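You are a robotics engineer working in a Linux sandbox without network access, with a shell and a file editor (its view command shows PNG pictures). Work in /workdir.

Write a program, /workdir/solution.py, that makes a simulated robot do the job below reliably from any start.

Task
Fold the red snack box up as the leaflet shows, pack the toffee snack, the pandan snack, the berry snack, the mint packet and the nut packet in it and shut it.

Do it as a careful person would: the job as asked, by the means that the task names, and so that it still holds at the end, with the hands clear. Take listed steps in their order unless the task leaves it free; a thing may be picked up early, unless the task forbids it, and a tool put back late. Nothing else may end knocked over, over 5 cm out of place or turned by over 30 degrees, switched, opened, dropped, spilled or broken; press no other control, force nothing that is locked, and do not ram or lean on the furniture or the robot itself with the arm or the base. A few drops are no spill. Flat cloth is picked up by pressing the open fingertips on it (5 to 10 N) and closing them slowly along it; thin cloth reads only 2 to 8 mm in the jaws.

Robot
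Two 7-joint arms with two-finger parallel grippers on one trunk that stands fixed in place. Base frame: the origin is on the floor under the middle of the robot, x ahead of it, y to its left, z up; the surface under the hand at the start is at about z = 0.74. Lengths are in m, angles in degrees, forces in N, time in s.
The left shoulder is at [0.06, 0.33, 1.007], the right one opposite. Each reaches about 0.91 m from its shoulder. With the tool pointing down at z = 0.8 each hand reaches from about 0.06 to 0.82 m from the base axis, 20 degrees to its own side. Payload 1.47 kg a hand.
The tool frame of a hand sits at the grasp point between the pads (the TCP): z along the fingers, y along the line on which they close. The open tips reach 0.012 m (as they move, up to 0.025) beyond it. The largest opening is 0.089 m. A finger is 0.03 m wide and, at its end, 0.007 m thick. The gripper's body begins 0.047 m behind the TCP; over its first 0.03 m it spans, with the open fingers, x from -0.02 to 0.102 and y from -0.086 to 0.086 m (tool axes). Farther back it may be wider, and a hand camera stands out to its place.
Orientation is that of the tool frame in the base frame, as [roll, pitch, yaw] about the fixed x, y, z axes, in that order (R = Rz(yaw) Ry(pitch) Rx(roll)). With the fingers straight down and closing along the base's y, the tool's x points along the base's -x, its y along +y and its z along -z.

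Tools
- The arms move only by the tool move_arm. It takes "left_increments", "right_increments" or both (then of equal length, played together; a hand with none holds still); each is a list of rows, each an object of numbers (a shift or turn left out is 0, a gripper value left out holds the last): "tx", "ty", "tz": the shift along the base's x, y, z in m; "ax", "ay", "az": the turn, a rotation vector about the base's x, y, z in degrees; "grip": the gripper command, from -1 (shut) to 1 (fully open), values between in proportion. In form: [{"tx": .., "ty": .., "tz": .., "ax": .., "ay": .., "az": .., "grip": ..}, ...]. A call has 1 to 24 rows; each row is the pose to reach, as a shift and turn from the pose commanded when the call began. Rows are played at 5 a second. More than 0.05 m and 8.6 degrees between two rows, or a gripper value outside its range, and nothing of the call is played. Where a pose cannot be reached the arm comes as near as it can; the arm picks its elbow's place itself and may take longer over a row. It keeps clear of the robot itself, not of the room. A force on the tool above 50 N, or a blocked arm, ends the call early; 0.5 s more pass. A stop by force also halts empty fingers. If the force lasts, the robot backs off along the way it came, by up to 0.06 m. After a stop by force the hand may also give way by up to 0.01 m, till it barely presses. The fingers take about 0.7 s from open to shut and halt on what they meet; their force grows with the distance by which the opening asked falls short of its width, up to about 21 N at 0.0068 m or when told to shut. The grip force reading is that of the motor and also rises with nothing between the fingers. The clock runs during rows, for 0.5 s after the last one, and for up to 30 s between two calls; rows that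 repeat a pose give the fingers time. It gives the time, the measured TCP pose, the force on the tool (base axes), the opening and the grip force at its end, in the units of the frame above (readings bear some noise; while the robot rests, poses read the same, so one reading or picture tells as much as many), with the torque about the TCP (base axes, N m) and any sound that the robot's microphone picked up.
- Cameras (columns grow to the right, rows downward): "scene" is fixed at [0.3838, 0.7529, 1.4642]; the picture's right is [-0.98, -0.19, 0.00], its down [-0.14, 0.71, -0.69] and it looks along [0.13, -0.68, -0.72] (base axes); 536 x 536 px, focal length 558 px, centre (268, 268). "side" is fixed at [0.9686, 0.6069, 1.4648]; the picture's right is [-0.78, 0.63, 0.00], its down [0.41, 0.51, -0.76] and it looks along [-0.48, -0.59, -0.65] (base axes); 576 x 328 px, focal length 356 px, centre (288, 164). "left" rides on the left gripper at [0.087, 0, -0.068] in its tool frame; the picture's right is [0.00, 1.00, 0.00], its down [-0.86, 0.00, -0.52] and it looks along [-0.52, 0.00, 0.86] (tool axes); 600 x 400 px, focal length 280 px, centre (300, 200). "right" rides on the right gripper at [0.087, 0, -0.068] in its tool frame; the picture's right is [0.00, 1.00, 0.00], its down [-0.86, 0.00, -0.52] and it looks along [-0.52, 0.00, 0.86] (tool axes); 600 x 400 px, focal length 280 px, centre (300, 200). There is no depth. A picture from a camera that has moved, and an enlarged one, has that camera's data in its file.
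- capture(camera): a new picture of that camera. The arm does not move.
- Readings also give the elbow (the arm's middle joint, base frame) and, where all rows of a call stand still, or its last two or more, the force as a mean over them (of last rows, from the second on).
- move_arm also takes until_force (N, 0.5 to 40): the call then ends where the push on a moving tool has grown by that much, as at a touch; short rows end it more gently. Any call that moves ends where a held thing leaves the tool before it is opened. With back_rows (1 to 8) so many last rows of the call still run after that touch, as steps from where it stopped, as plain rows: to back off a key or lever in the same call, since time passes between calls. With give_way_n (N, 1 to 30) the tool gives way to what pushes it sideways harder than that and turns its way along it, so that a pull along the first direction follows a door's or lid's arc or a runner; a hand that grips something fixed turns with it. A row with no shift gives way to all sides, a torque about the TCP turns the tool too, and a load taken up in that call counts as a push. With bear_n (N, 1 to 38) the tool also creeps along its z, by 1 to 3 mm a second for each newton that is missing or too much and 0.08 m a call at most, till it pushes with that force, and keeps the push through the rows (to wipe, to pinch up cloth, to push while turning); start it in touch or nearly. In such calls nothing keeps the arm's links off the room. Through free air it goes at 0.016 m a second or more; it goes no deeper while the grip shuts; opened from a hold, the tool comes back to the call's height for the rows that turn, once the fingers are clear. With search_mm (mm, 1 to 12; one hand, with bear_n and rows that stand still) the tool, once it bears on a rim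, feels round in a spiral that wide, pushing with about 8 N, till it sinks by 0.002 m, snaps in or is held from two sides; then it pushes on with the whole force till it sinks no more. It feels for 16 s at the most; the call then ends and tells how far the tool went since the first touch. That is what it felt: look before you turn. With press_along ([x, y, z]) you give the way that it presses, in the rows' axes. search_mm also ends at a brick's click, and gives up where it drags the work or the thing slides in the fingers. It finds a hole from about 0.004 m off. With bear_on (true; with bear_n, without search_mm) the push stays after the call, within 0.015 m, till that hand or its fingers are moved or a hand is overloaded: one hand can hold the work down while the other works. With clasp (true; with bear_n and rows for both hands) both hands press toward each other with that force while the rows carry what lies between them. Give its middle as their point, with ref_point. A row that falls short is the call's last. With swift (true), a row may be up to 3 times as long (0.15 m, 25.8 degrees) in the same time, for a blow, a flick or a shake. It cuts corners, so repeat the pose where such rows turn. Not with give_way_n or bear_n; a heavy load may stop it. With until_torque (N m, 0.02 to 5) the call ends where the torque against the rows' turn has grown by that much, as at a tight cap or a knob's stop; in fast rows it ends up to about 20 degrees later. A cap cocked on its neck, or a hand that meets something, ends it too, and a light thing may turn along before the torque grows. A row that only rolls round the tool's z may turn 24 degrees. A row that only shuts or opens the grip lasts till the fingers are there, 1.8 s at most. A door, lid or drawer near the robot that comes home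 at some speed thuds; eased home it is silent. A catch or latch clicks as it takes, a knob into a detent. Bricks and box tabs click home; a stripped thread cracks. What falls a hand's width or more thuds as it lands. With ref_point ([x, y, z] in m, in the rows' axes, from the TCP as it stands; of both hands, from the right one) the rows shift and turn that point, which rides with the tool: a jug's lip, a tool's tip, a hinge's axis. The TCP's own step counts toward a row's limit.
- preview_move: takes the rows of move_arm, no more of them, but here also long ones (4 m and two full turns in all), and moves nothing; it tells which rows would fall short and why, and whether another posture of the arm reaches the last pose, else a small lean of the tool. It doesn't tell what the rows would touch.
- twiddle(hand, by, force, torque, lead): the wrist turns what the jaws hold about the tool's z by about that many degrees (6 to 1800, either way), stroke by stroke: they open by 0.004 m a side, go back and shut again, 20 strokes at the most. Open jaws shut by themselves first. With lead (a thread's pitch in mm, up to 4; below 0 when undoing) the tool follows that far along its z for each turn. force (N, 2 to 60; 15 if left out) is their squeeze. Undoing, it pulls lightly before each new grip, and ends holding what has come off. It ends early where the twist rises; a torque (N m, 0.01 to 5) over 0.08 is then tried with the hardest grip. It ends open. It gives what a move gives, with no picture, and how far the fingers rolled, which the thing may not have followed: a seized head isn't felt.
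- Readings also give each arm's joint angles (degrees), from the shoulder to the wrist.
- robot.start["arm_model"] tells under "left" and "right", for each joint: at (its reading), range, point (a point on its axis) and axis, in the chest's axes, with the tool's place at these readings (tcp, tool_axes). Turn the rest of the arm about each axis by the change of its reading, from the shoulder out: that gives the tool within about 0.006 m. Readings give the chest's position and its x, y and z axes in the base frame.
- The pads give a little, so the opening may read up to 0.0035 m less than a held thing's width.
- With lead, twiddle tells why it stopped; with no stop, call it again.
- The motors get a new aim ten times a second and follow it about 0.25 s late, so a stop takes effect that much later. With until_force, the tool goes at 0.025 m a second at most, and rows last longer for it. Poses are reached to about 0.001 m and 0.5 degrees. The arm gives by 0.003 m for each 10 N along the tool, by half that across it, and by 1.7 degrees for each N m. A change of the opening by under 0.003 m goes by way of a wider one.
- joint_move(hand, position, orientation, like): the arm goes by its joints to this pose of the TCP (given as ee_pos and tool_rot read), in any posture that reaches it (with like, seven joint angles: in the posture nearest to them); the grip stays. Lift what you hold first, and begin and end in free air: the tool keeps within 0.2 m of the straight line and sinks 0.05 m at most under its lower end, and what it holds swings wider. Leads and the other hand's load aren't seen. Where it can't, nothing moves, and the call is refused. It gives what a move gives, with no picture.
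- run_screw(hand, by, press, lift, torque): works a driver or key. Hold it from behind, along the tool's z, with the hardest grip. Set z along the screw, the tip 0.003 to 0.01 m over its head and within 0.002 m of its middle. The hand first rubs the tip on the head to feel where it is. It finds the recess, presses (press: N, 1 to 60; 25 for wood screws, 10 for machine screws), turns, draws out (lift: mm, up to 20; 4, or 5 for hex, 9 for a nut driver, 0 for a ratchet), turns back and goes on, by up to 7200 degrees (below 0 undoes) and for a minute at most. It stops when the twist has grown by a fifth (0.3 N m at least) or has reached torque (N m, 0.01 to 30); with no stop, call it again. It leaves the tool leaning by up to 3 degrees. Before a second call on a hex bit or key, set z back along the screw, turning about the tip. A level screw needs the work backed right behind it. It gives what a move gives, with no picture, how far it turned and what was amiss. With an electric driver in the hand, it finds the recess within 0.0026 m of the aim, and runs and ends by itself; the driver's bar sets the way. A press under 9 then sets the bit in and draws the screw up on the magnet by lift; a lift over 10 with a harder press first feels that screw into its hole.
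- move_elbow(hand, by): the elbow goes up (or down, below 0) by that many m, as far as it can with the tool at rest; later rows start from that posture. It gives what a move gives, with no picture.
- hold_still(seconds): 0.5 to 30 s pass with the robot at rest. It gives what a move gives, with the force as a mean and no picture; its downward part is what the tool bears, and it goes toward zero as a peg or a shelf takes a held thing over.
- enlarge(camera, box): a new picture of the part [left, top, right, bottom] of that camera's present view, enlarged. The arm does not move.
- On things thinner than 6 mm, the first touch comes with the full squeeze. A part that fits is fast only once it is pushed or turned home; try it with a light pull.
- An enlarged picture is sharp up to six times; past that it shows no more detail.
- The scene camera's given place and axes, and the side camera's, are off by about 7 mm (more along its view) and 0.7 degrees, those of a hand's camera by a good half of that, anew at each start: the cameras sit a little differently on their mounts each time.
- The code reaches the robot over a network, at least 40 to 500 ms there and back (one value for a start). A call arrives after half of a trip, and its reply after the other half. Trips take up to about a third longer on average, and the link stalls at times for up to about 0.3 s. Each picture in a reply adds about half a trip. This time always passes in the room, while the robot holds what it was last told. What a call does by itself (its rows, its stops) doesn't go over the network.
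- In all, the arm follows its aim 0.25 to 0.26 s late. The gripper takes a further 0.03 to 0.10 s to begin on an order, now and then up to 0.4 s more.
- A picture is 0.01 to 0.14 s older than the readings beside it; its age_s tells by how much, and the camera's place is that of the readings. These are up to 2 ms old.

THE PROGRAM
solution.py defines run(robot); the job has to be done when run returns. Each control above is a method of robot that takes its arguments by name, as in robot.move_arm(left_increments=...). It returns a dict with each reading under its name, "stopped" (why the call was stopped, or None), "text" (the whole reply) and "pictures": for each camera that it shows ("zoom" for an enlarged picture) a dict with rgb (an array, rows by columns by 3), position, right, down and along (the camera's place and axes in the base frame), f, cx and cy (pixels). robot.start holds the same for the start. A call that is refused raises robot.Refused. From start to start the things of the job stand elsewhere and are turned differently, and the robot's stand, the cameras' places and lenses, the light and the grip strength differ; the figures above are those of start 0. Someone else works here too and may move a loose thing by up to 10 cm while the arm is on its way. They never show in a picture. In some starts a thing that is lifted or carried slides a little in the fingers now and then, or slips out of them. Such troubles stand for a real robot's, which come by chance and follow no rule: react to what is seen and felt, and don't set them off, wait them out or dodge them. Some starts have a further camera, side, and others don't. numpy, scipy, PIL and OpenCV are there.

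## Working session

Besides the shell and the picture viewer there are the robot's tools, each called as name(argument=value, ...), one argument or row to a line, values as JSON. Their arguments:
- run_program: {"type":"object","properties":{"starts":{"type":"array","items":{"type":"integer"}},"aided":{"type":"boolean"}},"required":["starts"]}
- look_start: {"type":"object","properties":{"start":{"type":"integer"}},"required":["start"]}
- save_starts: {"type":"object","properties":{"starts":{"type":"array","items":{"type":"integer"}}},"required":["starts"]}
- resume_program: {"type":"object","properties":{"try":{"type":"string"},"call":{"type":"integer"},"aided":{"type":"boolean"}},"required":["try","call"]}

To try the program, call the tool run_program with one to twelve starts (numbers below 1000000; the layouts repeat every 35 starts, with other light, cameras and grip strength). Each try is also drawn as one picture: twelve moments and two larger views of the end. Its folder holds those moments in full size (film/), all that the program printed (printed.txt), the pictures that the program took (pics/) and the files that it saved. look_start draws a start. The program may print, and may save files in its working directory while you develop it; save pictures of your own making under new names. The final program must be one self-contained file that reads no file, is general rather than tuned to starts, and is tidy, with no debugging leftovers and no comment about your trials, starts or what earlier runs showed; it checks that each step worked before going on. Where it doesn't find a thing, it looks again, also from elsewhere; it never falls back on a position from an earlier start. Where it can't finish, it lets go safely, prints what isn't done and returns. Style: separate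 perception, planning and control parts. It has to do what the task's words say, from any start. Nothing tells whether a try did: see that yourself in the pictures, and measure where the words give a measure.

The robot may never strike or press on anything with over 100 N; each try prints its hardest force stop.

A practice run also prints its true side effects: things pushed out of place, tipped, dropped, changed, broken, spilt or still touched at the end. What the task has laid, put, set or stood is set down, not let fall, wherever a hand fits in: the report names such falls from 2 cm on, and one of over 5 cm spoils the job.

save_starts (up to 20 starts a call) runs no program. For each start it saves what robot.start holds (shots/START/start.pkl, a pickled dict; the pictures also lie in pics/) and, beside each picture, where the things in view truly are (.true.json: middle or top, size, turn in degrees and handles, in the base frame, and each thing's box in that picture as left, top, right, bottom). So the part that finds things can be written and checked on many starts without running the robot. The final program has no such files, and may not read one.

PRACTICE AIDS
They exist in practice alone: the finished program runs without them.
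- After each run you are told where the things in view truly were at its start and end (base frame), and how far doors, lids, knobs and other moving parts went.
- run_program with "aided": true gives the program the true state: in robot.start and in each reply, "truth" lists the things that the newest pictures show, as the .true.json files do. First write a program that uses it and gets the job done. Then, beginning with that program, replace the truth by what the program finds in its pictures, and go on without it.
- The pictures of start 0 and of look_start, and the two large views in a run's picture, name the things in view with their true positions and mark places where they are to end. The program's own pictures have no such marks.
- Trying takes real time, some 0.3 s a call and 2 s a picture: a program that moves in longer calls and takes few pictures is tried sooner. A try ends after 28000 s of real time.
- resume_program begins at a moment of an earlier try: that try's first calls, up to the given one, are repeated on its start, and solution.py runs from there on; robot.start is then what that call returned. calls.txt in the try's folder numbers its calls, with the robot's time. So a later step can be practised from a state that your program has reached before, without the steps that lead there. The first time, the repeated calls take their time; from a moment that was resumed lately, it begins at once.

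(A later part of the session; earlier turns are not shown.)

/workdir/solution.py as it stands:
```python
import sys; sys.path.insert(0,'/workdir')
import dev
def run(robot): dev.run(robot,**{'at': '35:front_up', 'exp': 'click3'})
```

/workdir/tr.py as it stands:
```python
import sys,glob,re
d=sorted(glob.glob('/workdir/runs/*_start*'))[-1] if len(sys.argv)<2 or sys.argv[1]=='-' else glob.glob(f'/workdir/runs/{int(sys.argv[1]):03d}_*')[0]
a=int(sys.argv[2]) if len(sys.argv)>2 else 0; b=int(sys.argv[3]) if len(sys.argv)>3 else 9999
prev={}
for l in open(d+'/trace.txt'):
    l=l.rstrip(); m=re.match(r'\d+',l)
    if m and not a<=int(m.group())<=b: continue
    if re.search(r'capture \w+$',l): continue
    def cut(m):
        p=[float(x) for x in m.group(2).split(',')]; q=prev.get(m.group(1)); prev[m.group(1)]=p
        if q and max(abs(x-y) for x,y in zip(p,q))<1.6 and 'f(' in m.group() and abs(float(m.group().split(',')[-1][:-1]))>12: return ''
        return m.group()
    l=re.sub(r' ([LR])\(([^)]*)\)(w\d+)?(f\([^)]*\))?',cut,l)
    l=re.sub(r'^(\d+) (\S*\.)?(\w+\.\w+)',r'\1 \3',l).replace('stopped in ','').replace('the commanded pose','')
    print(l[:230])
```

```bash
cd /workdir; ls; wc -l src/*.py; cat src/a_common.py
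```

```text
__pycache__
build.py
dev.py
exps.py
lay.py
lib.py
ortho.py
pics
prog.py
runs
sheet.py
shots
solution.py
src
start0
t.py
tr.py
trq.sh
trr.sh
  232 src/a_common.py
  135 src/c_planning.py
  161 src/d_control.py
  155 src/e_job.py
  683 total
"""Fold the red snack box as the leaflet shows, pack the five snacks and shut it.

Parts: geometry (the box, the hands), perception (pictures to poses), planning
(poses to paths), control (paths to robot calls) and the job that ties them together.
Lengths are in metres, angles in degrees and forces in newtons.
"""
import math
import re
from dataclasses import dataclass, field, replace

import cv2
import numpy as np
from scipy import ndimage, optimize
from scipy.spatial.transform import Rotation

# ----------------------------------------------------------------------------
# Geometry
# ----------------------------------------------------------------------------

MM = 0.001
UP = np.array([0.0, 0.0, 1.0])
HANDS = ("left", "right")
SIDE = {"left": 1, "right": -1}
SHOULDER = {"left": np.array([0.06, 0.33, 1.007]), "right": np.array([0.06, -0.33, 1.007])}
WRIST_BEHIND_TCP = 0.247
FULL_OPENING = 0.089
FINGER_HALF_WIDTH = 0.015
FINGER_THICKNESS = 0.0065
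FINGER_RIB = 0.0065
CARD = 0.003
GIVE = 0.0003  # how far the arm gives along the tool for each newton


class Setback(Exception):
    """A step did not turn out as it should."""


def other(hand):
    return "right" if hand == "left" else "left"


def vec(*values):
    return np.array(values, float)


def unit(v):
    v = np.asarray(v, float)
    return v / np.linalg.norm(v)


def sin(angle):
    return math.sin(math.radians(angle))


def cos(angle):
    return math.cos(math.radians(angle))


def wrap(angle, period=360.0):
    return (angle + period / 2) % period - period / 2


def azimuth(v):
    return math.degrees(math.atan2(v[1], v[0]))


def level(angle):
    """The level unit vector with this azimuth."""
    return vec(cos(angle), sin(angle), 0)


def rotation(rotvec):
    return Rotation.from_rotvec(np.asarray(rotvec, float), degrees=True).as_matrix()


def tip_length(opening):
    """How far the fingertips reach beyond the TCP; they swing on parallel links."""
    return math.sqrt(0.055 ** 2 - (opening / 2 - 0.009) ** 2) - 0.030


TIP = vec(0, 0, tip_length(0))


@dataclass(frozen=True)
class Pose:
    """A hand's pose: its TCP, the azimuth of its camera's side, and how its back leans.

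    The lean is a level vector whose length is the angle from the vertical.
    """
    position: np.ndarray
    heading: float
    lean: np.ndarray = field(default_factory=lambda: np.zeros(3))

    @classmethod
    def at(cls, point, heading, lean=(0, 0, 0), part=TIP):
        """The pose that brings a part of the hand (tool axes) to a point."""
        pose = cls(np.zeros(3), heading, np.asarray(lean, float))
        return replace(pose, position=point - pose.axes @ part)

    @classmethod
    def from_reading(cls, position, roll_pitch_yaw):
        axes = Rotation.from_euler("xyz", roll_pitch_yaw, degrees=True).as_matrix()
        back = -axes[:, 2]
        lean = level(azimuth(back)) * math.degrees(math.acos(min(1.0, back[2])))
        upright = rotation(np.cross(lean, UP)) @ axes
        return cls(np.array(position, float), azimuth(upright[:, 0]), lean)

    @property
    def axes(self):
        return rotation(np.cross(UP, self.lean)) @ rotation(UP * self.heading) @ np.diag([1.0, -1.0, -1.0])

    @property
    def wrist(self):
        return self.point(vec(0, 0, -WRIST_BEHIND_TCP))

    def point(self, part=TIP):
        return self.position + self.axes @ part

    def shifted(self, shift):
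        return replace(self, position=self.position + shift)

    def raised_to(self, height):
        """The same pose, with the fingertips at least at this height."""
        return self.shifted(UP * max(0.0, height - self.point()[2]))

    def towards(self, other, share):
        return Pose(self.position + (other.position - self.position) * share,
                    self.heading + (other.heading - self.heading) * share,
                    self.lean + (other.lean - self.lean) * share)


def mirrored(outline):
    return [(-x, y) for x, y in outline]


def symmetric(half):
    return half + mirrored(half[::-1])


@dataclass(frozen=True)
class Panel:
    """A panel of the flat blank, in mm: its outline, a point on its crease and the way out from it."""
    parent: str
    crease: tuple
    out: tuple
    outline: list

    @property
    def length(self):
        return max(np.dot(np.subtract(p, self.crease), self.out) for p in self.outline) * MM


def blank_panels():
    """The blank's panels, each after its parent. x runs away from the robot, y towards the lid."""
    side = [(91.5, -78.3), (144.5, -78.3), (144.5, 78.3), (91.5, 78.3)]
    ear = [(94.5, 78.3), (143, 78.3), (143, 119), (132.5, 138.5), (94.5, 138.5)]
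    wing = [(87, 142.5), (103, 149), (113, 160), (131.5, 191), (131.5, 265), (87, 281)]
    panels = {
        "base": Panel(None, (0, 0), (0, 1), symmetric([(91.5, -81.5), (91.5, 81.5)])),
        "front wall": Panel("base", (0, -81.5), (0, -1), symmetric([(91.5, -134.5), (91.5, -81.5)])),
        "wall top": Panel("front wall", (0, -134.5), (0, -1), symmetric([(91.5, -141.4), (91.5, -134.5)])),
        "inner wall": Panel("wall top", (0, -141.4), (0, -1), symmetric([(87.5, -193), (87.5, -141.4)])),
        "back wall": Panel("base", (0, 81.5), (0, 1), symmetric([(91.5, 81.5), (91.5, 134.6)])),
        "lid": Panel("back wall", (0, 134.6), (0, 1), symmetric([(87, 134.6), (87, 287.5)])),
        "flap": Panel("lid", (0, 287.5), (0, 1), symmetric([(82, 287.5), (71, 333)])),
    }
    for name, s in (("near", -1), ("far", 1)):
        panels[f"{name} side"] = Panel("base", (91.5 * s, 0), (s, 0), [(x * s, y) for x, y in side])
        panels[f"{name} wing"] = Panel("lid", (87 * s, 225), (s, 0), [(x * s, y) for x, y in wing])
        for end, e in (("front", -1), ("back", 1)):
            panels[f"{name} {end} ear"] = Panel(f"{name} side", (118 * s, 78.3 * e), (0, e),
                                                [(x * s, y * e) for x, y in ear])
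    return panels


PANELS = blank_panels()


@dataclass(frozen=True)
class Box:
    """The box: the middle of its base on the table, its turn, and how far each crease is folded.

    Its x axis points away from the robot and its y axis to the lid, which lies on the
    robot's left (lid_side 1) or right (lid_side -1).
    """
    centre: np.ndarray
    yaw: float
    lid_side: int
    folds: dict = field(default_factory=dict)

    def way(self, x, y, z=0.0):
        return level(self.yaw) * x + level(self.yaw + 90) * (y * self.lid_side) + UP * z

    def place(self, x, y, z=0.0):
        """The point with these box coordinates, given in mm."""
        return self.centre + self.way(x, y, z) * MM

    def coordinates(self, point):
        """The box coordinates of a point, in mm."""
        return np.array([(point - self.centre) @ self.way(*axis) for axis in np.eye(3)]) / MM

    def heading(self, x, y):
        return azimuth(self.way(x, y))

    def folded(self, folds):
        return replace(self, folds={**self.folds, **folds})

    @property
    def lid_hand(self):
        return "left" if self.lid_side > 0 else "right"

    @property
    def front_hand(self):
        return "right" if self.lid_side > 0 else "left"


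@dataclass(frozen=True)
class Snack:
    """A snack: its size (length, width, height), the middle of its underside and its length's azimuth."""
    name: str
    size: tuple
    centre: np.ndarray = None
    yaw: float = 0.0


SNACKS = (
    Snack("toffee snack", (0.100, 0.038, 0.018)),
    Snack("pandan snack", (0.100, 0.038, 0.018)),
    Snack("berry snack", (0.100, 0.038, 0.018)),
    Snack("mint packet", (0.055, 0.040, 0.018)),
    Snack("nut packet", (0.055, 0.040, 0.020)),
)
```

```bash
cd /workdir; cat src/c_planning.py src/d_control.py
```

```text
# ----------------------------------------------------------------------------
# Planning
# ----------------------------------------------------------------------------

CLEAR_HEIGHT = 0.085


def reach(hand, pose):
    return np.linalg.norm(pose.wrist - SHOULDER[hand])


def routes_apart(starts, goals, height):
    """Routes for both hands: up, out to their own sides, round to the new attitude, in and down."""
    middle = np.mean([goal.position[1] for goal in goals.values()])
    routes = {}
    for hand, side in SIDE.items():
        start, goal = starts[hand].raised_to(height), goals[hand].raised_to(height)
        out = lambda pose: pose.shifted(vec(0, side * max(0.0, 0.16 - side * (pose.position[1] - middle)), 0))
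        routes[hand] = [start, out(start), out(goal), goal, goals[hand]]
    return routes


def holding_pose(box, hand, x, y, lean, opening):
    """Spread fingertips on the card at box coordinates; the hand faces and leans to its own side."""
    way = box.way(0, 1 if hand == box.lid_hand else -1)
    corner = vec(FINGER_HALF_WIDTH if lean else 0, 0, tip_length(opening))
    return Pose.at(box.place(x, y, 3), azimuth(way), way * lean, corner)


def blank_in_place(box, goal):
    miss = box.centre - goal.centre
    return abs(miss[0]) < 0.008 and abs(miss[1]) < 0.025 and abs(box.yaw - goal.yaw) < 2.0


def dragging_strokes(box, goal):
    """For each hand, a stroke that draws its end of the blank towards the goal.

    The card follows by about three quarters, so the stroke starts off the middle and goes too far.
    """
    spots = {box.lid_hand: 200, box.front_hand: -105}
    shifts = {hand: goal.place(0, y) - box.place(0, y) for hand, y in spots.items()}
    longest = max(np.linalg.norm(shift) for shift in shifts.values())
    scale = min(1.3 + 0.005 / longest, 1 + 0.035 / longest, 0.16 / longest)
    strokes = {}
    for hand, y in spots.items():
        heading = box.heading(0, y)
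        start = box.place(0, y, 3) - shifts[hand] * scale * 0.12
        strokes[hand] = [Pose.at(start, heading), Pose.at(start + shifts[hand] * scale, heading)]
    return strokes


@dataclass(frozen=True)
class Crease:
    """A level crease, and the shut fingers that work its panel in the upright plane across it."""
    origin: np.ndarray
    out: np.ndarray
    length: float
    heading: float
    corner: np.ndarray
    rib: float

    @classmethod
    def of(cls, box, name, along=0.0, length=None, heading=None):
        """The crease of a panel, so many mm along it; a longer length takes the panels beyond it along.

        The fingers push with their narrow side, or with their back if a heading along the crease is given.
        """
        panel = PANELS[name]
        origin = box.place(*np.add(panel.crease, np.abs(panel.out[::-1]) * along))
        length = length or panel.length
        out = box.way(*panel.out)
        if heading is None:
            return cls(origin, out, length, azimuth(out), TIP - vec(FINGER_HALF_WIDTH, 0, 0), 0.0)
        back = vec(0, FINGER_THICKNESS * out @ level(heading + 90), 0)
        return cls(origin, out, length, heading, TIP + back, FINGER_RIB)

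    def finger(self, out, up, lean=0.0):
        return Pose.at(self.origin + self.out * out + UP * up, self.heading, self.out * lean, self.corner)

    def coordinates(self, pose):
        offset = pose.point(self.corner) - self.origin
        return offset @ self.out, offset[2]

    @staticmethod
    def underside(angle, radius):
        return radius * cos(angle) + CARD / 2 * sin(angle), radius * sin(angle) + CARD / 2 * (1 - cos(angle))

    def on_face(self, angle, radius, lean=0.0):
        """The fingertip's corner on the outer face of the panel, folded by an angle."""
        return self.finger(*self.underside(angle, radius), lean)


def steps(first, last, step):
    """Evenly spaced values after the first, up to the last."""
    return np.linspace(first, last, max(1, math.ceil(abs(last - first) / step)) + 1)[1:]


def scooping_path(crease, radius, lean):
    """From below the edge of a panel that overhangs the table, till the fingertip bears on its face."""
    path = []
    for angle in [0, *steps(0, 90 - lean, 6)]:
        depth = np.interp(angle, [0, 90 - lean], [0.028, crease.length - radius])
        out, up = crease.underside(angle, crease.length)
        path.append(crease.finger(out - depth * sin(lean) + crease.rib * cos(lean),
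                                  up - depth * cos(lean) - crease.rib * sin(lean), lean))
    return path


def prising_path(crease, start, end_angle):
    """Up the arc of a panel's edge, slowly at first, from where the finger has met that edge."""
    path, travelled = [start] * 5, 0.0
    while travelled < crease.length * math.radians(end_angle):
        travelled += min(0.002 + 0.08 * travelled, 0.008)
        angle = math.degrees(travelled / crease.length)
        path.append(start.shifted(crease.length * (UP * sin(angle) - crease.out * (1 - cos(angle)))))
    return path


def rearing_path(crease, radius):
    """A fresh hold on the edge of a panel that now stands off the table, and on up to its face."""
    path = [crease.finger(crease.length + 0.004, 0.012), crease.finger(crease.length + 0.004, 0.002)]
    for angle in [10, *steps(10, 55, 4)]:
        out, up = crease.underside(angle, crease.length)
        path.append(crease.finger(out - np.interp(angle, [40, 55], [0.0055, 0.003]), max(0.002, up - 0.009)))
    return path + [crease.on_face(80, radius)]


def ear_path(box, s, e, angles):
    """Poses of a finger on a circle about an ear's crease; 0 is in line with the side.

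    The finger trails and rises, or it would tip the side inwards and dig the ear into the floor.
    """
    return [Pose.at(box.place(s * (93 - 45 * sin(a)), e * (78.3 + 45 * cos(a)), np.interp(a, [-10, 90], [8, 18])),
                    box.heading(0, e), box.way(s * cos(a), e * sin(a)) * np.interp(a, [60, 110], [8, 0]))
            for a in angles]
# ----------------------------------------------------------------------------
# Control
# ----------------------------------------------------------------------------

ROWS_PER_CALL = 24
FREE_STEP = 0.045
TURN_STEP = 8.0


class Arms:
    """Plays paths of poses on the two arms and keeps their latest readings."""

    def __init__(self, robot):
        self.robot = robot
        self.reading = robot.start
        self.aim = {}
        self.carrying = False
        for hand in HANDS:
            self.sync(hand)

    def pose(self, hand):
        return Pose.from_reading(self.reading[f"{hand}_ee_pos"], self.reading[f"{hand}_tool_rot"])

    def force(self, hand):
        return np.array(self.reading[f"{hand}_wrist_force"])

    def opening(self, hand):
        return self.reading[f"{hand}_grip_width"]

    def sync(self, hand):
        """Take the measured pose as the aim, counting the heading as the wrist has wound it."""
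        pose = self.pose(hand)
        wound = azimuth(pose.wrist - SHOULDER[hand]) + SIDE[hand] * self.reading[f"{hand}_joint angles"][6]
        self.aim[hand] = replace(pose, heading=wound + wrap(pose.heading - wound))

    def play(self, paths, step=FREE_STEP, **options):
        """Play paths of equal length together; a point is a pose or a pair of pose and opening.

        Gives the reason for an early stop, or None.
        """
        rows = self._interpolate(paths, step)
        while any(rows.values()):
            batch = {hand: path[:ROWS_PER_CALL] for hand, path in rows.items()}
            increments = {f"{hand}_increments": [self._row(self.aim[hand], *point) for point in path]
                          for hand, path in batch.items()}
            self.reading = self.robot.move_arm(**increments, **options)
            stopped = self.reading["stopped"]
            for hand, path in batch.items():
                self.aim[hand] = path[-1][0]
                if stopped:
                    self.sync(hand)
            played = ROWS_PER_CALL
            if stopped:
                if self.carrying or "held thing left" not in stopped:
                    return stopped
                # Open fingers that come off the card are taken for a lost hold.
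                played = int(re.search(r"row (\d+)", stopped).group(1)) - 1
            rows = {hand: path[played:] for hand, path in rows.items()}
            if stopped:
                rows = self._interpolate(rows, step)
        return None

    def move(self, paths, step=FREE_STEP, **options):
        """Play paths that must not be stopped."""
        stopped = self.play(paths, step, **options)
        if stopped:
            raise Setback(f"a move was stopped: {stopped}")

    def glide(self, paths, step=FREE_STEP, within=0.004):
        """Play paths that end in free air, and make sure that their ends are reached."""
        self.move(paths, step)
        for _ in range(3):
            goals = {hand: self.aim[hand] for hand in paths if self._off_aim(hand, within)}
            if not goals:
                return
            for hand in goals:
                self.sync(hand)
            self.move({hand: [goal] for hand, goal in goals.items()}, step)
        for hand in paths:
            if np.linalg.norm(self.pose(hand).position - self.aim[hand].position) > within + 0.004:
                self.sync(hand)
                raise Setback(f"the {hand} hand does not reach its place")

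    def travel(self, goals, height, openings=None, within=0.004):
        """Go up to a height, across and down to the goals."""
        openings = openings or {}
        self.glide({hand: [self.aim[hand].raised_to(height), (goal.raised_to(height), openings.get(hand)), goal]
                    for hand, goal in goals.items()}, within=within)

    def regroup(self, goals, height, openings):
        """Take both hands to new goals; they turn only while they are well apart."""
        routes = routes_apart(self.aim, goals, height)
        self.glide({hand: [route[0], *((pose, openings.get(hand)) for pose in route[1:])]
                    for hand, route in routes.items()})

    def nudge(self, hand, shift, step=FREE_STEP, **options):
        return self.play({hand: [self.aim[hand].shifted(shift)]}, step, **options)

    def stay(self, hand, rows, opening=None, **options):
        return self.play({hand: [(self.aim[hand], opening)] * rows}, **options)

    def wait(self, seconds):
        self.reading = self.robot.hold_still(seconds=seconds)

    def press(self, hand, force):
        """Bear down on what is just below the fingertips, and keep the push."""
        way = self._pressing_way(hand)
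        self.stay(hand, 5, bear_n=force, bear_on=True, press_along=way.tolist())
        if self.force(hand)[2] < 0.6 * force:
            raise Setback(f"the {hand} hand finds nothing to press on")

    def unpress(self, hand, rise=0.03, step=0.01):
        """Take the push off the way it came, and lift the hand."""
        eased = self.aim[hand].shifted(-self._pressing_way(hand) * 0.012)
        self.move({hand: [eased, eased.shifted(UP * rise)]}, step)
        self.sync(hand)

    def _pressing_way(self, hand):
        """Down and a little to the shoulder, since a pressing arm gives outwards."""
        return unit(0.3 * level(azimuth(SHOULDER[hand] - self.aim[hand].position)) - UP)

    def _off_aim(self, hand, within):
        pose, aim = self.pose(hand), self.aim[hand]
        return (np.linalg.norm(pose.position - aim.position) > within
                or np.linalg.norm(self._turn(pose, aim)) > 1.0)

    def _interpolate(self, paths, step):
        rows = {hand: [] for hand in paths}
        last = {hand: self.aim[hand] for hand in paths}
        for points in zip(*paths.values()):
            legs, count = {}, 1
            for hand, point in zip(paths, points):
                pose, opening = point if isinstance(point, tuple) else (point, None)
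                pose = self._unwound(hand, pose, last[hand])
                turn = abs(pose.heading - last[hand].heading) + np.linalg.norm(pose.lean - last[hand].lean)
                distance = np.linalg.norm(pose.position - last[hand].position)
                count = max(count, math.ceil(distance / step - 1e-6), math.ceil(turn / TURN_STEP))
                legs[hand] = pose, opening
            for hand, (pose, opening) in legs.items():
                rows[hand] += [(last[hand].towards(pose, (i + 1) / count), opening) for i in range(count)]
                last[hand] = pose
        return rows

    @staticmethod
    def _unwound(hand, pose, before):
        """Count the heading so that the camera never swings past the shoulder, where the wrist's range ends."""
        if abs(wrap(pose.heading - before.heading)) < 1e-6:
            return replace(pose, heading=before.heading)
        outward = azimuth(pose.wrist - SHOULDER[hand])
        return replace(pose, heading=outward + wrap(pose.heading - outward))

    @staticmethod
    def _turn(start, end):
        return Rotation.from_matrix(end.axes @ start.axes.T).as_rotvec(degrees=True)

    def _row(self, start, pose, opening):
        values = [*(pose.position - start.position), *self._turn(start, pose)]
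        row = dict(zip(("tx", "ty", "tz", "ax", "ay", "az"), map(float, values)))
        if opening is not None:
            row["grip"] = float(np.clip(2 * opening / FULL_OPENING - 1, -1, 1))
        return row
```

```bash
cd /workdir; cat src/e_job.py; cat dev.py build.py
```

```text
# ----------------------------------------------------------------------------
# The job
# ----------------------------------------------------------------------------

class Job:
    def __init__(self, robot, eyes):
        self.arms = Arms(robot)
        self.eyes = eyes
        self.box = None

    def height(self, above):
        return self.table + above

    def look(self, *hands):
        self.box = self.eyes.find_box(self.box, hands)

    # -- snacks --

    def grasp_pose(self, hand, snack):
        outward = azimuth(snack.centre - SHOULDER[hand])
        heading = outward + wrap(snack.yaw - outward, 180)
        return Pose.at(snack.centre + UP * 0.003, heading, part=vec(0, 0, tip_length(snack.size[1])))

    def move_snack(self, hand, snack, goal, height=0.04):
        arms = self.arms
        grasp = self.grasp_pose(hand, snack)
        arms.travel({hand: grasp.shifted(UP * 0.02)}, self.height(max(height, CLEAR_HEIGHT)), {hand: 0.056})
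        arms.glide({hand: [grasp]}, within=0.002)
        arms.stay(hand, 1, opening=0.028)
        put = self.grasp_pose(hand, goal)
        arms.travel({hand: put.shifted(UP * 0.002)}, self.height(height))
        arms.stay(hand, 1, opening=0.048)
        arms.glide({hand: [arms.aim[hand].raised_to(self.height(max(height, CLEAR_HEIGHT)))]})

    def clear(self):
        self.look()
        for snack, x, y in ((SNACKS[0], 0.66, -0.36),(SNACKS[1], 0.5, -0.43)):
            found = self.eyes.find_snack(snack)
            self.move_snack("right", found, replace(found, centre=vec(x, y, self.table), yaw=90))

    # -- the blank --

    def slide_blank(self):
        """Drag the blank to the table's edge, stroke by stroke, since the fingertips slip on the card."""
        arms = self.arms
        self.look()
        goal = replace(self.box, centre=vec(self.edge + 0.06, -0.08 * self.box.lid_side, self.table), yaw=0.0)
        for _ in range(8):
            if blank_in_place(self.box, goal):
                return
            strokes = dragging_strokes(self.box, goal)
            arms.travel({hand: path[0].shifted(UP * 0.003) for hand, path in strokes.items()},
                        self.height(0.05), dict.fromkeys(HANDS, 0.0))
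            arms.play({hand: [pose.shifted(-UP * 20 * GIVE) for pose in path] for hand, path in strokes.items()}, 0.007)
            arms.move({hand: [arms.aim[hand].shifted(UP * 0.06)] for hand in HANDS}, 0.02)
            for hand in HANDS:
                arms.sync(hand)
            self.look()
        raise Setback("the blank does not slide into place")

    def hold(self, holder, x, y, lean, opening, force, ready):
        """Press the card down with one hand, with the other waiting at a pose."""
        worker = other(holder)
        pose = holding_pose(self.box, holder, x, y, lean, opening)
        self.arms.regroup({holder: pose.shifted(UP * 0.003), worker: ready}, self.height(CLEAR_HEIGHT),
                          {holder: opening, worker: 0.0})
        self.arms.press(holder, force)
        self.look(worker)

    def scoop(self, hand, crease, radius, lean=20):
        """Raise a panel that overhangs the table's edge."""
        path = scooping_path(crease, radius, lean)
        self.arms.glide({hand: [path[0].shifted(crease.out * 0.014 + UP * 0.05), path[0].shifted(crease.out * 0.014)]},
                        within=0.002)
        self.arms.move({hand: path}, 0.008)

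    def prise(self, hand, crease, radius, force):
        """Raise a panel that lies on the table by the friction of a finger pushed against its edge."""
        arms = self.arms
        arms.glide({hand: [crease.finger(crease.length + 0.007, 0.02, -1), crease.finger(crease.length + 0.007, 0.003, -1)]},
                   within=0.002)
        arms.sync(hand)
        start = crease.finger(crease.length - 0.0035, -0.002, -1)
        arms.move({hand: [crease.finger(crease.length + 0.007, -0.002, -1), start]}, 0.0012)
        arms.move({hand: prising_path(crease, start, 35)}, bear_n=force, press_along=(-crease.out).tolist())
        arms.sync(hand)
        arms.move({hand: rearing_path(crease, radius)}, 0.005)

    def overfold(self, hand, crease, radius, first, last, leans):
        """Bend a panel past the upright, since the card springs back, and let it return."""
        arms = self.arms
        at = lambda angle: crease.on_face(angle, radius, np.interp(angle, [first, last], leans))
        arms.move({hand: [at(angle) for angle in steps(first, last, 6)]})
        arms.wait(4)
        arms.move({hand: [at(angle) for angle in steps(last, 95, 12)] + [crease.finger(0.035, radius, leans[0])]}, 0.015)
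        arms.glide({hand: [arms.aim[hand].raised_to(self.height(CLEAR_HEIGHT))]})

    def near_side(self):
        hand, holder = self.box.lid_hand, self.box.front_hand
        crease = lambda: Crease.of(self.box, "near side", heading=self.box.heading(0, 1))
        self.hold(holder, 35, 0, 20, 0.06, 20, crease().finger(0.07, CLEAR_HEIGHT, 20))
        self.scoop(hand, crease(), 0.037)
        self.overfold(hand, crease(), 0.037, 70, 163, (20, 20))
        self.arms.unpress(holder)

    def far_side(self):
        hand, holder = self.box.front_hand, self.box.lid_hand
        crease = lambda: Crease.of(self.box, "far side")
        self.hold(holder, -12, 0, 20, 0.05, 30, crease().finger(0.06, CLEAR_HEIGHT))
        self.prise(hand, crease(), 0.04, 13)
        self.overfold(hand, crease(), 0.04, 80, 155, (0, 15))
        self.arms.unpress(holder)

    def ears(self, e, last):
        arms = self.arms
        hand, holder = (self.box.lid_hand, self.box.front_hand)[::e]
        self.hold(holder, 0, -50 * e, 12, 0.07, 28,
                  ear_path(self.box, -1, e, [-50])[0].raised_to(self.height(CLEAR_HEIGHT)))
        for s in (-1, 1):
            path = ear_path(self.box, s, e, [-65, *steps(-65, last, 10)])
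            arms.travel({hand: path[0]}, self.height(0.08))
            arms.move({hand: path})
            arms.wait(3)
            arms.move({hand: ear_path(self.box, s, e, steps(last, 35, 15))})
            arms.glide({hand: [arms.aim[hand].raised_to(self.height(0.08))]})
        arms.unpress(holder)

    def front_ears(self):
        self.ears(-1, 120)

    def back_ears(self):
        self.ears(1, 127)

    def front_up(self):
        arms = self.arms
        hand, holder = self.box.front_hand, self.box.lid_hand
        crease = lambda along: Crease.of(self.box, "front wall", along, length=0.1115)
        self.hold(holder, 0, 35, 20, 0.05, 25, crease(-84).finger(0.125, CLEAR_HEIGHT, 20))
        self.scoop(hand, crease(-84), 0.095)
        arms.move({hand: [crease(0).on_face(80, 0.095)]}, 0.015)

    def front_over(self):
        arms, box = self.arms, self.box
        hand, holder = box.front_hand, box.lid_hand
        P=lambda y,z,lean,x: Pose.at(box.place(0,y,z),box.heading(0,-1),box.way(0,-1)*lean,TIP+vec(x*MM,0,0))
        arms.move({hand:[P(-95,104,0,0),P(-45,104,0,0)]},0.006)
        for p in ((-48,98,0,0),(-52,95,0,0),(-42,84,0,0),(-35,70,3,0),(-47,55,8,15),(-47,42,8,15),(-53,29,5,15),(-63,20,0,15),(-72,18,0,15),(-76,18,0,15)):
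            arms.move({hand:[P(*p)]},0.004)
            if p[1] in (95,55,29,18): arms.robot.capture(camera=hand)
            if np.linalg.norm(arms.force(hand))>30: raise Setback("jam")
        arms.move({hand:[P(-55,20,0,15),P(-55,85,0,15)]},0.01)
        arms.unpress(holder)
        self.look(hand)

    PHASES = "clear slide_blank near_side far_side front_ears back_ears front_up front_over".split()
import re,sys,pickle,glob,json,traceback,numpy as np,importlib
import prog; importlib.reload(prog)
from prog import *
EDGE={0.32:(0,1,5,6,14,17,21,25,28),0.37:(3,9,10,18,30,32,34),0.418:(2,7,13,15,20,22,23,24,26,27,29,31,33),0.465:(4,8,11,16,19),0.51:(12,)}
AB={'left side':'ls','right side':'rs','left front ear':'lfe','right front ear':'rfe','left back ear':'lbe','right back ear':'rbe','front wall':'F','wall top':'T','inner wall':'I','back wall':'B','lid':'L','left lid wing':'lw','right lid wing':'rw','lid flap':'fl'}
class Spy:
    def __init__(s,robot):
        s.r=robot; s.start=robot.start; s.Refused=robot.Refused; s.calls=0; s.watch=(); s.truth={}; s.job=None; s.shown={}; s.f=open('trace.txt','w'); s.tf=open('truth.jsonl','w'); s.take(robot.start); s.last=robot.start
    def take(s,r):
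        for t in r.get('truth') or []: s.truth[t['name'].replace('red snack box ','')]=t
    def log(s,*a): print(*a,file=s.f,flush=True)
    def __getattr__(s,name):
        def call(**kw):
            r=getattr(s.r,name)(**kw); s.calls+=1; s.take(r)
            who='.'.join([f.name for f in traceback.extract_stack() if f.filename.endswith('prog.py') and f.name not in('play','move','run','<lambda>')][-3:])
            line=f'{s.calls} {who}'
            if 'left_ee_pos' in r:
                s.last=r; line+=f" t{r['t']:.0f}"
                for h in HANDS:
                    f=np.array(r[h+'_wrist_force'])
                    if h+'_increments' in kw or np.linalg.norm(f)>2:
                        p=Pose.from_reading(r[h+'_ee_pos'],r[h+'_tool_rot']); w=r[h+'_grip_width']; q=p.point(vec(0,0,tip_length(w)))
                        b=s.job.box
                        if b is not None: q=b.coordinates(q); f=np.array([f@b.way(*a) for a in np.eye(3)])
                        else: q=q*1000
                        line+=f" {h[0].upper()}({q[0]:.0f},{q[1]:.0f},{q[2]:.1f})"+(f"w{w*1000:.0f}" if w>0.001 else '')+(f"f({f[0]:.1f},{f[1]:.1f},{f[2]:.1f})" if np.linalg.norm(f)>1.5 else '')
                if r['stopped']: line+=' STOP '+r['stopped'][:80]
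                for k in r:
                    if 'sound' in k or 'heard' in k: line+=f' {k}={r[k]}'
                for k in('click','thud','crack'):
                    if k in r['text']: line+=' *'+k
            else:
                line+=f' {name} {kw.get("camera")}'; print(json.dumps([s.calls,r.get('truth')]),file=s.tf,flush=True)
            for t in r.get('truth') or []:
                n=t['name'].replace('red snack box ','')
                if 'now' in t and (abs(t['now']-s.shown.get(n,0))>1.5 or AB[n] in s.watch and 'left_ee_pos' in r): s.shown[n]=t['now']; line+=f" {AB[n]}={t['now']:.0f}"
                if n=='red snack box':
                    v=np.array(t['centre']+[t['yaw']/300,t['tilt']/300])
                    if np.abs(v-s.shown.get(n,0)).max()>0.0015: s.shown[n]=v; line+=f" box{t['centre']}{t['yaw']:.0f}/{t['tilt']}"
            for l in r['text'].split('\n'):
                if 'allow a turn' not in l and not l.startswith('stopped') and not re.match(r'(t|left_[a-z_ ]*|right_[a-z_ ]*|chest[a-z ]*):',l) and l.strip() and 'left_ee_pos' in r: line+=' | '+l[:200]
            s.log(line); return r
        return call
class TruthEyes:
    def __init__(s,spy): s.spy=spy
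    def find_box(s,box,hands):
        for h in hands: s.spy.capture(camera=h)
        s.spy.capture(camera='scene')
        T=s.spy.truth; t=T['red snack box']; side=1 if abs(t['yaw'])<90 else -1
        yaw=wrap(t['yaw'],180); c=vec(*t['centre'][:2],0.74)
        return Box(c,yaw,side)
    def find_snack(s,snack):
        t=s.spy.truth[snack.name]
        return replace(snack,centre=vec(*t['centre'][:2],t['foot_top_z'][0]),yaw=t['yaw']+(90 if 'packet' in snack.name else 0))
def run(robot,at=None,to=None,first=None,layout='3',exp=None):
    spy=Spy(robot); job=Job(spy,TruthEyes(spy)); spy.job=job; ph=list(Job.PHASES)
    job.table=0.74; job.edge=[e for e in EDGE if int(layout) in EDGE[e]][0]
    if at:
        r,p=at.split(':'); st=pickle.load(open(glob.glob(f'/workdir/runs/{int(r):03d}_*')[0]+f'/state_{p}.pkl','rb'))
        job.__dict__.update(st['job']); job.arms.aim=st['aim']; job.arms.reading=st['reading']; spy.calls=st['calls']; spy.truth={**st['truth'],**spy.truth}; spy.shown=st['shown']
        ph=ph[ph.index(first):] if first else ph[ph.index(p)+1:]
    if exp:
        import exps; ph=ph if to else []
        try: getattr(exps,exp)(job,spy)
        except Setback as e: spy.log('SETBACK',e); ph=[]
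    for p in ph:
        try: getattr(job,p)()
        except Setback as e: print('SETBACK in',p,e); spy.log('SETBACK',e); break
        rd={k:v for k,v in job.arms.reading.items() if k!='pictures'}
        pickle.dump(dict(job={k:v for k,v in job.__dict__.items() if k not in('arms','eyes')},aim=job.arms.aim,reading=rd,calls=spy.calls,truth=spy.truth,shown=spy.shown),open(f'state_{p}.pkl','wb'))
        if p==to: break
    spy.capture(camera='scene')
import glob,sys
code='\n\n'.join(open(f).read() for f in sorted(glob.glob('/workdir/src/*.py')))
open('/workdir/prog.py','w').write(code)
if sys.argv[1:]==['final']: open('/workdir/solution.py','w').write(code)
else:
    a=dict(x.split('=') for x in sys.argv[1:])
    open('/workdir/solution.py','w').write(f"import sys; sys.path.insert(0,'/workdir')\nimport dev\ndef run(robot): dev.run(robot,**{a!r})\n")
    if 'at' in a:
        import pickle,prog
        r,ph=a['at'].split(':'); d=glob.glob(f'/workdir/runs/{int(r):03d}_*')[0]
        print('resume',d.split('/')[-1],'call',pickle.load(open(f'{d}/state_{ph}.pkl','rb'))['calls'])
```

```bash
cd /workdir; cat exps.py | tail -80; ls runs | tail -12; ls runs/042*; cat trq.sh
```

```text
        arms.move({hand:[P(*p)]},0.004)
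        if p[1] in (95,55,30,18): spy.capture(camera=hand)
        if np.linalg.norm(arms.force(hand))>28: return
    arms.move({hand:[P(-55,20,0,15),P(-55,85,0,15)]},0.01)
    spy.capture(camera=hand)
def click1(job,spy):
    arms, box = job.arms, job.box; spy.watch='F T I'.split(); spy.calls=121
    hand, holder = box.front_hand, box.lid_hand
    P=lambda y,z,lean,x: Pose.at(box.place(0,y,z),box.heading(0,-1),box.way(0,-1)*lean,TIP+vec(x*MM,0,0))
    arms.aim[hand]=replace(P(-76,18,0,15),heading=arms.aim[hand].heading)
    spy.capture(camera=hand)
    for p in ((-78,15,0,15),(-80,12,0,15),(-82,9,0,15),(-84,7,0,15)):
        arms.move({hand:[P(*p)]},0.002)
        if np.linalg.norm(arms.force(hand))>22: break
    spy.capture(camera=hand)
    arms.move({hand:[P(-60,10,0,15)]},0.005)
    spy.capture(camera=hand)
def over4(job,spy):
    arms, box = job.arms, job.box; spy.watch='F T I rfe rs'.split()
    hand, holder = box.front_hand, box.lid_hand
    P=lambda y,z,lean,x: Pose.at(box.place(0,y,z),box.heading(0,-1),box.way(0,-1)*lean,TIP+vec(x*MM,0,0))
    arms.move({hand:[P(-95,104,0,0),P(-45,104,0,0)]},0.006)
    spy.capture(camera=hand)
    for p in ((-45,96,0,0),(-35,84,0,0),(-28,70,3,0),(-41,55,8,15),(-41,42,8,15),(-48,29,5,15),(-61,20,0,15),(-72,17,0,15),(-80,12,0,15)):
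        arms.move({hand:[P(*p)]},0.004)
        if np.linalg.norm(arms.force(hand))>28: return
    arms.move({hand:[P(-55,20,0,15),P(-55,85,0,15)]},0.01)
    spy.capture(camera=hand)
def click2(job,spy):
    arms, box = job.arms, job.box; spy.watch='F T I'.split(); spy.calls=117
    hand, holder = box.front_hand, box.lid_hand
    P=lambda y,z,lean,x: Pose.at(box.place(0,y,z),box.heading(0,-1),box.way(0,-1)*lean,TIP+vec(x*MM,0,0))
    Q=lambda y,z: Pose.at(box.place(0,y,z),box.heading(1,0))
    arms.aim[hand]=replace(P(-80,12,0,15),heading=arms.aim[hand].heading)
    arms.move({hand:[P(-74,28,0,15)]},0.005)
    arms.move({hand:[Q(-59,28)]})
    arms.move({hand:[Q(-65,28)]},0.003)
    spy.capture(camera=hand); spy.enlarge(camera='scene',box=[380,160,470,250])
    for z in (23,19,16,13,10,7,4,1):
        arms.move({hand:[Q(-65,z)]},0.002)
        if np.linalg.norm(arms.force(hand))>32: break
    spy.capture(camera=hand)
    arms.move({hand:[Q(-60,25),Q(-45,25)]},0.005)
    spy.capture(camera=hand)
def over5(job,spy):
    arms, box = job.arms, job.box; spy.watch='F T I rfe rs'.split()
    hand, holder = box.front_hand, box.lid_hand
    P=lambda y,z,lean,x: Pose.at(box.place(0,y,z),box.heading(0,-1),box.way(0,-1)*lean,TIP+vec(x*MM,0,0))
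    arms.move({hand:[P(-95,104,0,0),P(-45,104,0,0)]},0.006)
    spy.capture(camera=hand)
    for p in ((-48,96,0,0),(-72,84,0,0),(-70,72,0,0),(-62,63,0,0)):
        arms.move({hand:[P(*p)]},0.004)
    arms.wait(3)
    for p in ((-56,72,0,0),(-36,72,0,0),(-22,63,5,0),(-37,52,8,15),(-39,40,8,15),(-48,29,5,15),(-61,20,0,15),(-72,17,0,15),(-77,13,0,15),(-80,9,0,15)):
        arms.move({hand:[P(*p)]},0.004)
        if np.linalg.norm(arms.force(hand))>28: return
    arms.move({hand:[P(-55,20,0,15)]},0.01)
    spy.capture(camera=hand)
def over6(job,spy):
    arms, box = job.arms, job.box; spy.watch='F T I rfe rs'.split()
    hand, holder = box.front_hand, box.lid_hand
    P=lambda y,z,lean,x: Pose.at(box.place(0,y,z),box.heading(0,-1),box.way(0,-1)*lean,TIP+vec(x*MM,0,0))
    arms.move({hand:[P(-95,104,0,0),P(-55,104,0,0),P(-59,96,0,0),P(-82,84,0,0),P(-82,72,0,0),P(-78,62,0,0)]},0.004)
    arms.wait(3); spy.capture(camera=hand)
    for p in ((-62,69,0,0),(-42,70,0,0),(-30,63,5,0),(-43,52,8,15),(-43,40,8,15),(-50,29,5,15),(-61,20,0,15),(-72,17,0,15),(-77,13,0,15),(-80,9,0,15)):
        arms.move({hand:[P(*p)]},0.004)
        if np.linalg.norm(arms.force(hand))>28: return
    arms.move({hand:[P(-55,20,0,15)]},0.01)
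    spy.capture(camera=hand)
def click3(job,spy):
    arms, box = job.arms, job.box; spy.watch='F T I'.split(); spy.calls=126
    hand, holder = box.front_hand, box.lid_hand
    Q=lambda y,z: Pose.at(box.place(0,y,z),box.heading(1,0))
    arms.aim[hand]=Q(-65,13)
    for y,z in ((-68,8),(-70,3),(-72,-1),(-73,-5),(-74,-8),(-75,-11),(-76,-14),(-77,-17)):
        arms.move({hand:[Q(y,z)]},0.002)
        if np.linalg.norm(arms.force(hand))>40: break
    spy.capture(camera=hand)
    arms.move({hand:[Q(-62,22),Q(-45,25)]},0.005)
    spy.capture(camera=hand)
031_start3
032_start3
033_start3
034_start3
035_start3
036_start3
037_start3
038_start3
039_start3
040_start3
041_start3
042_start3
calls.txt
film
film.png
pics
printed.txt
solution.py
trace.txt
truth.jsonl
python tr.py "$@" | grep -v 'glide t[0-9]* [LR]([-0-9.,]*)\(w[0-9]*\)\?\( [LR]([-0-9.,]*)\(w[0-9]*\)\?\)\?$' | grep -v 'unpress.*held thing'
```

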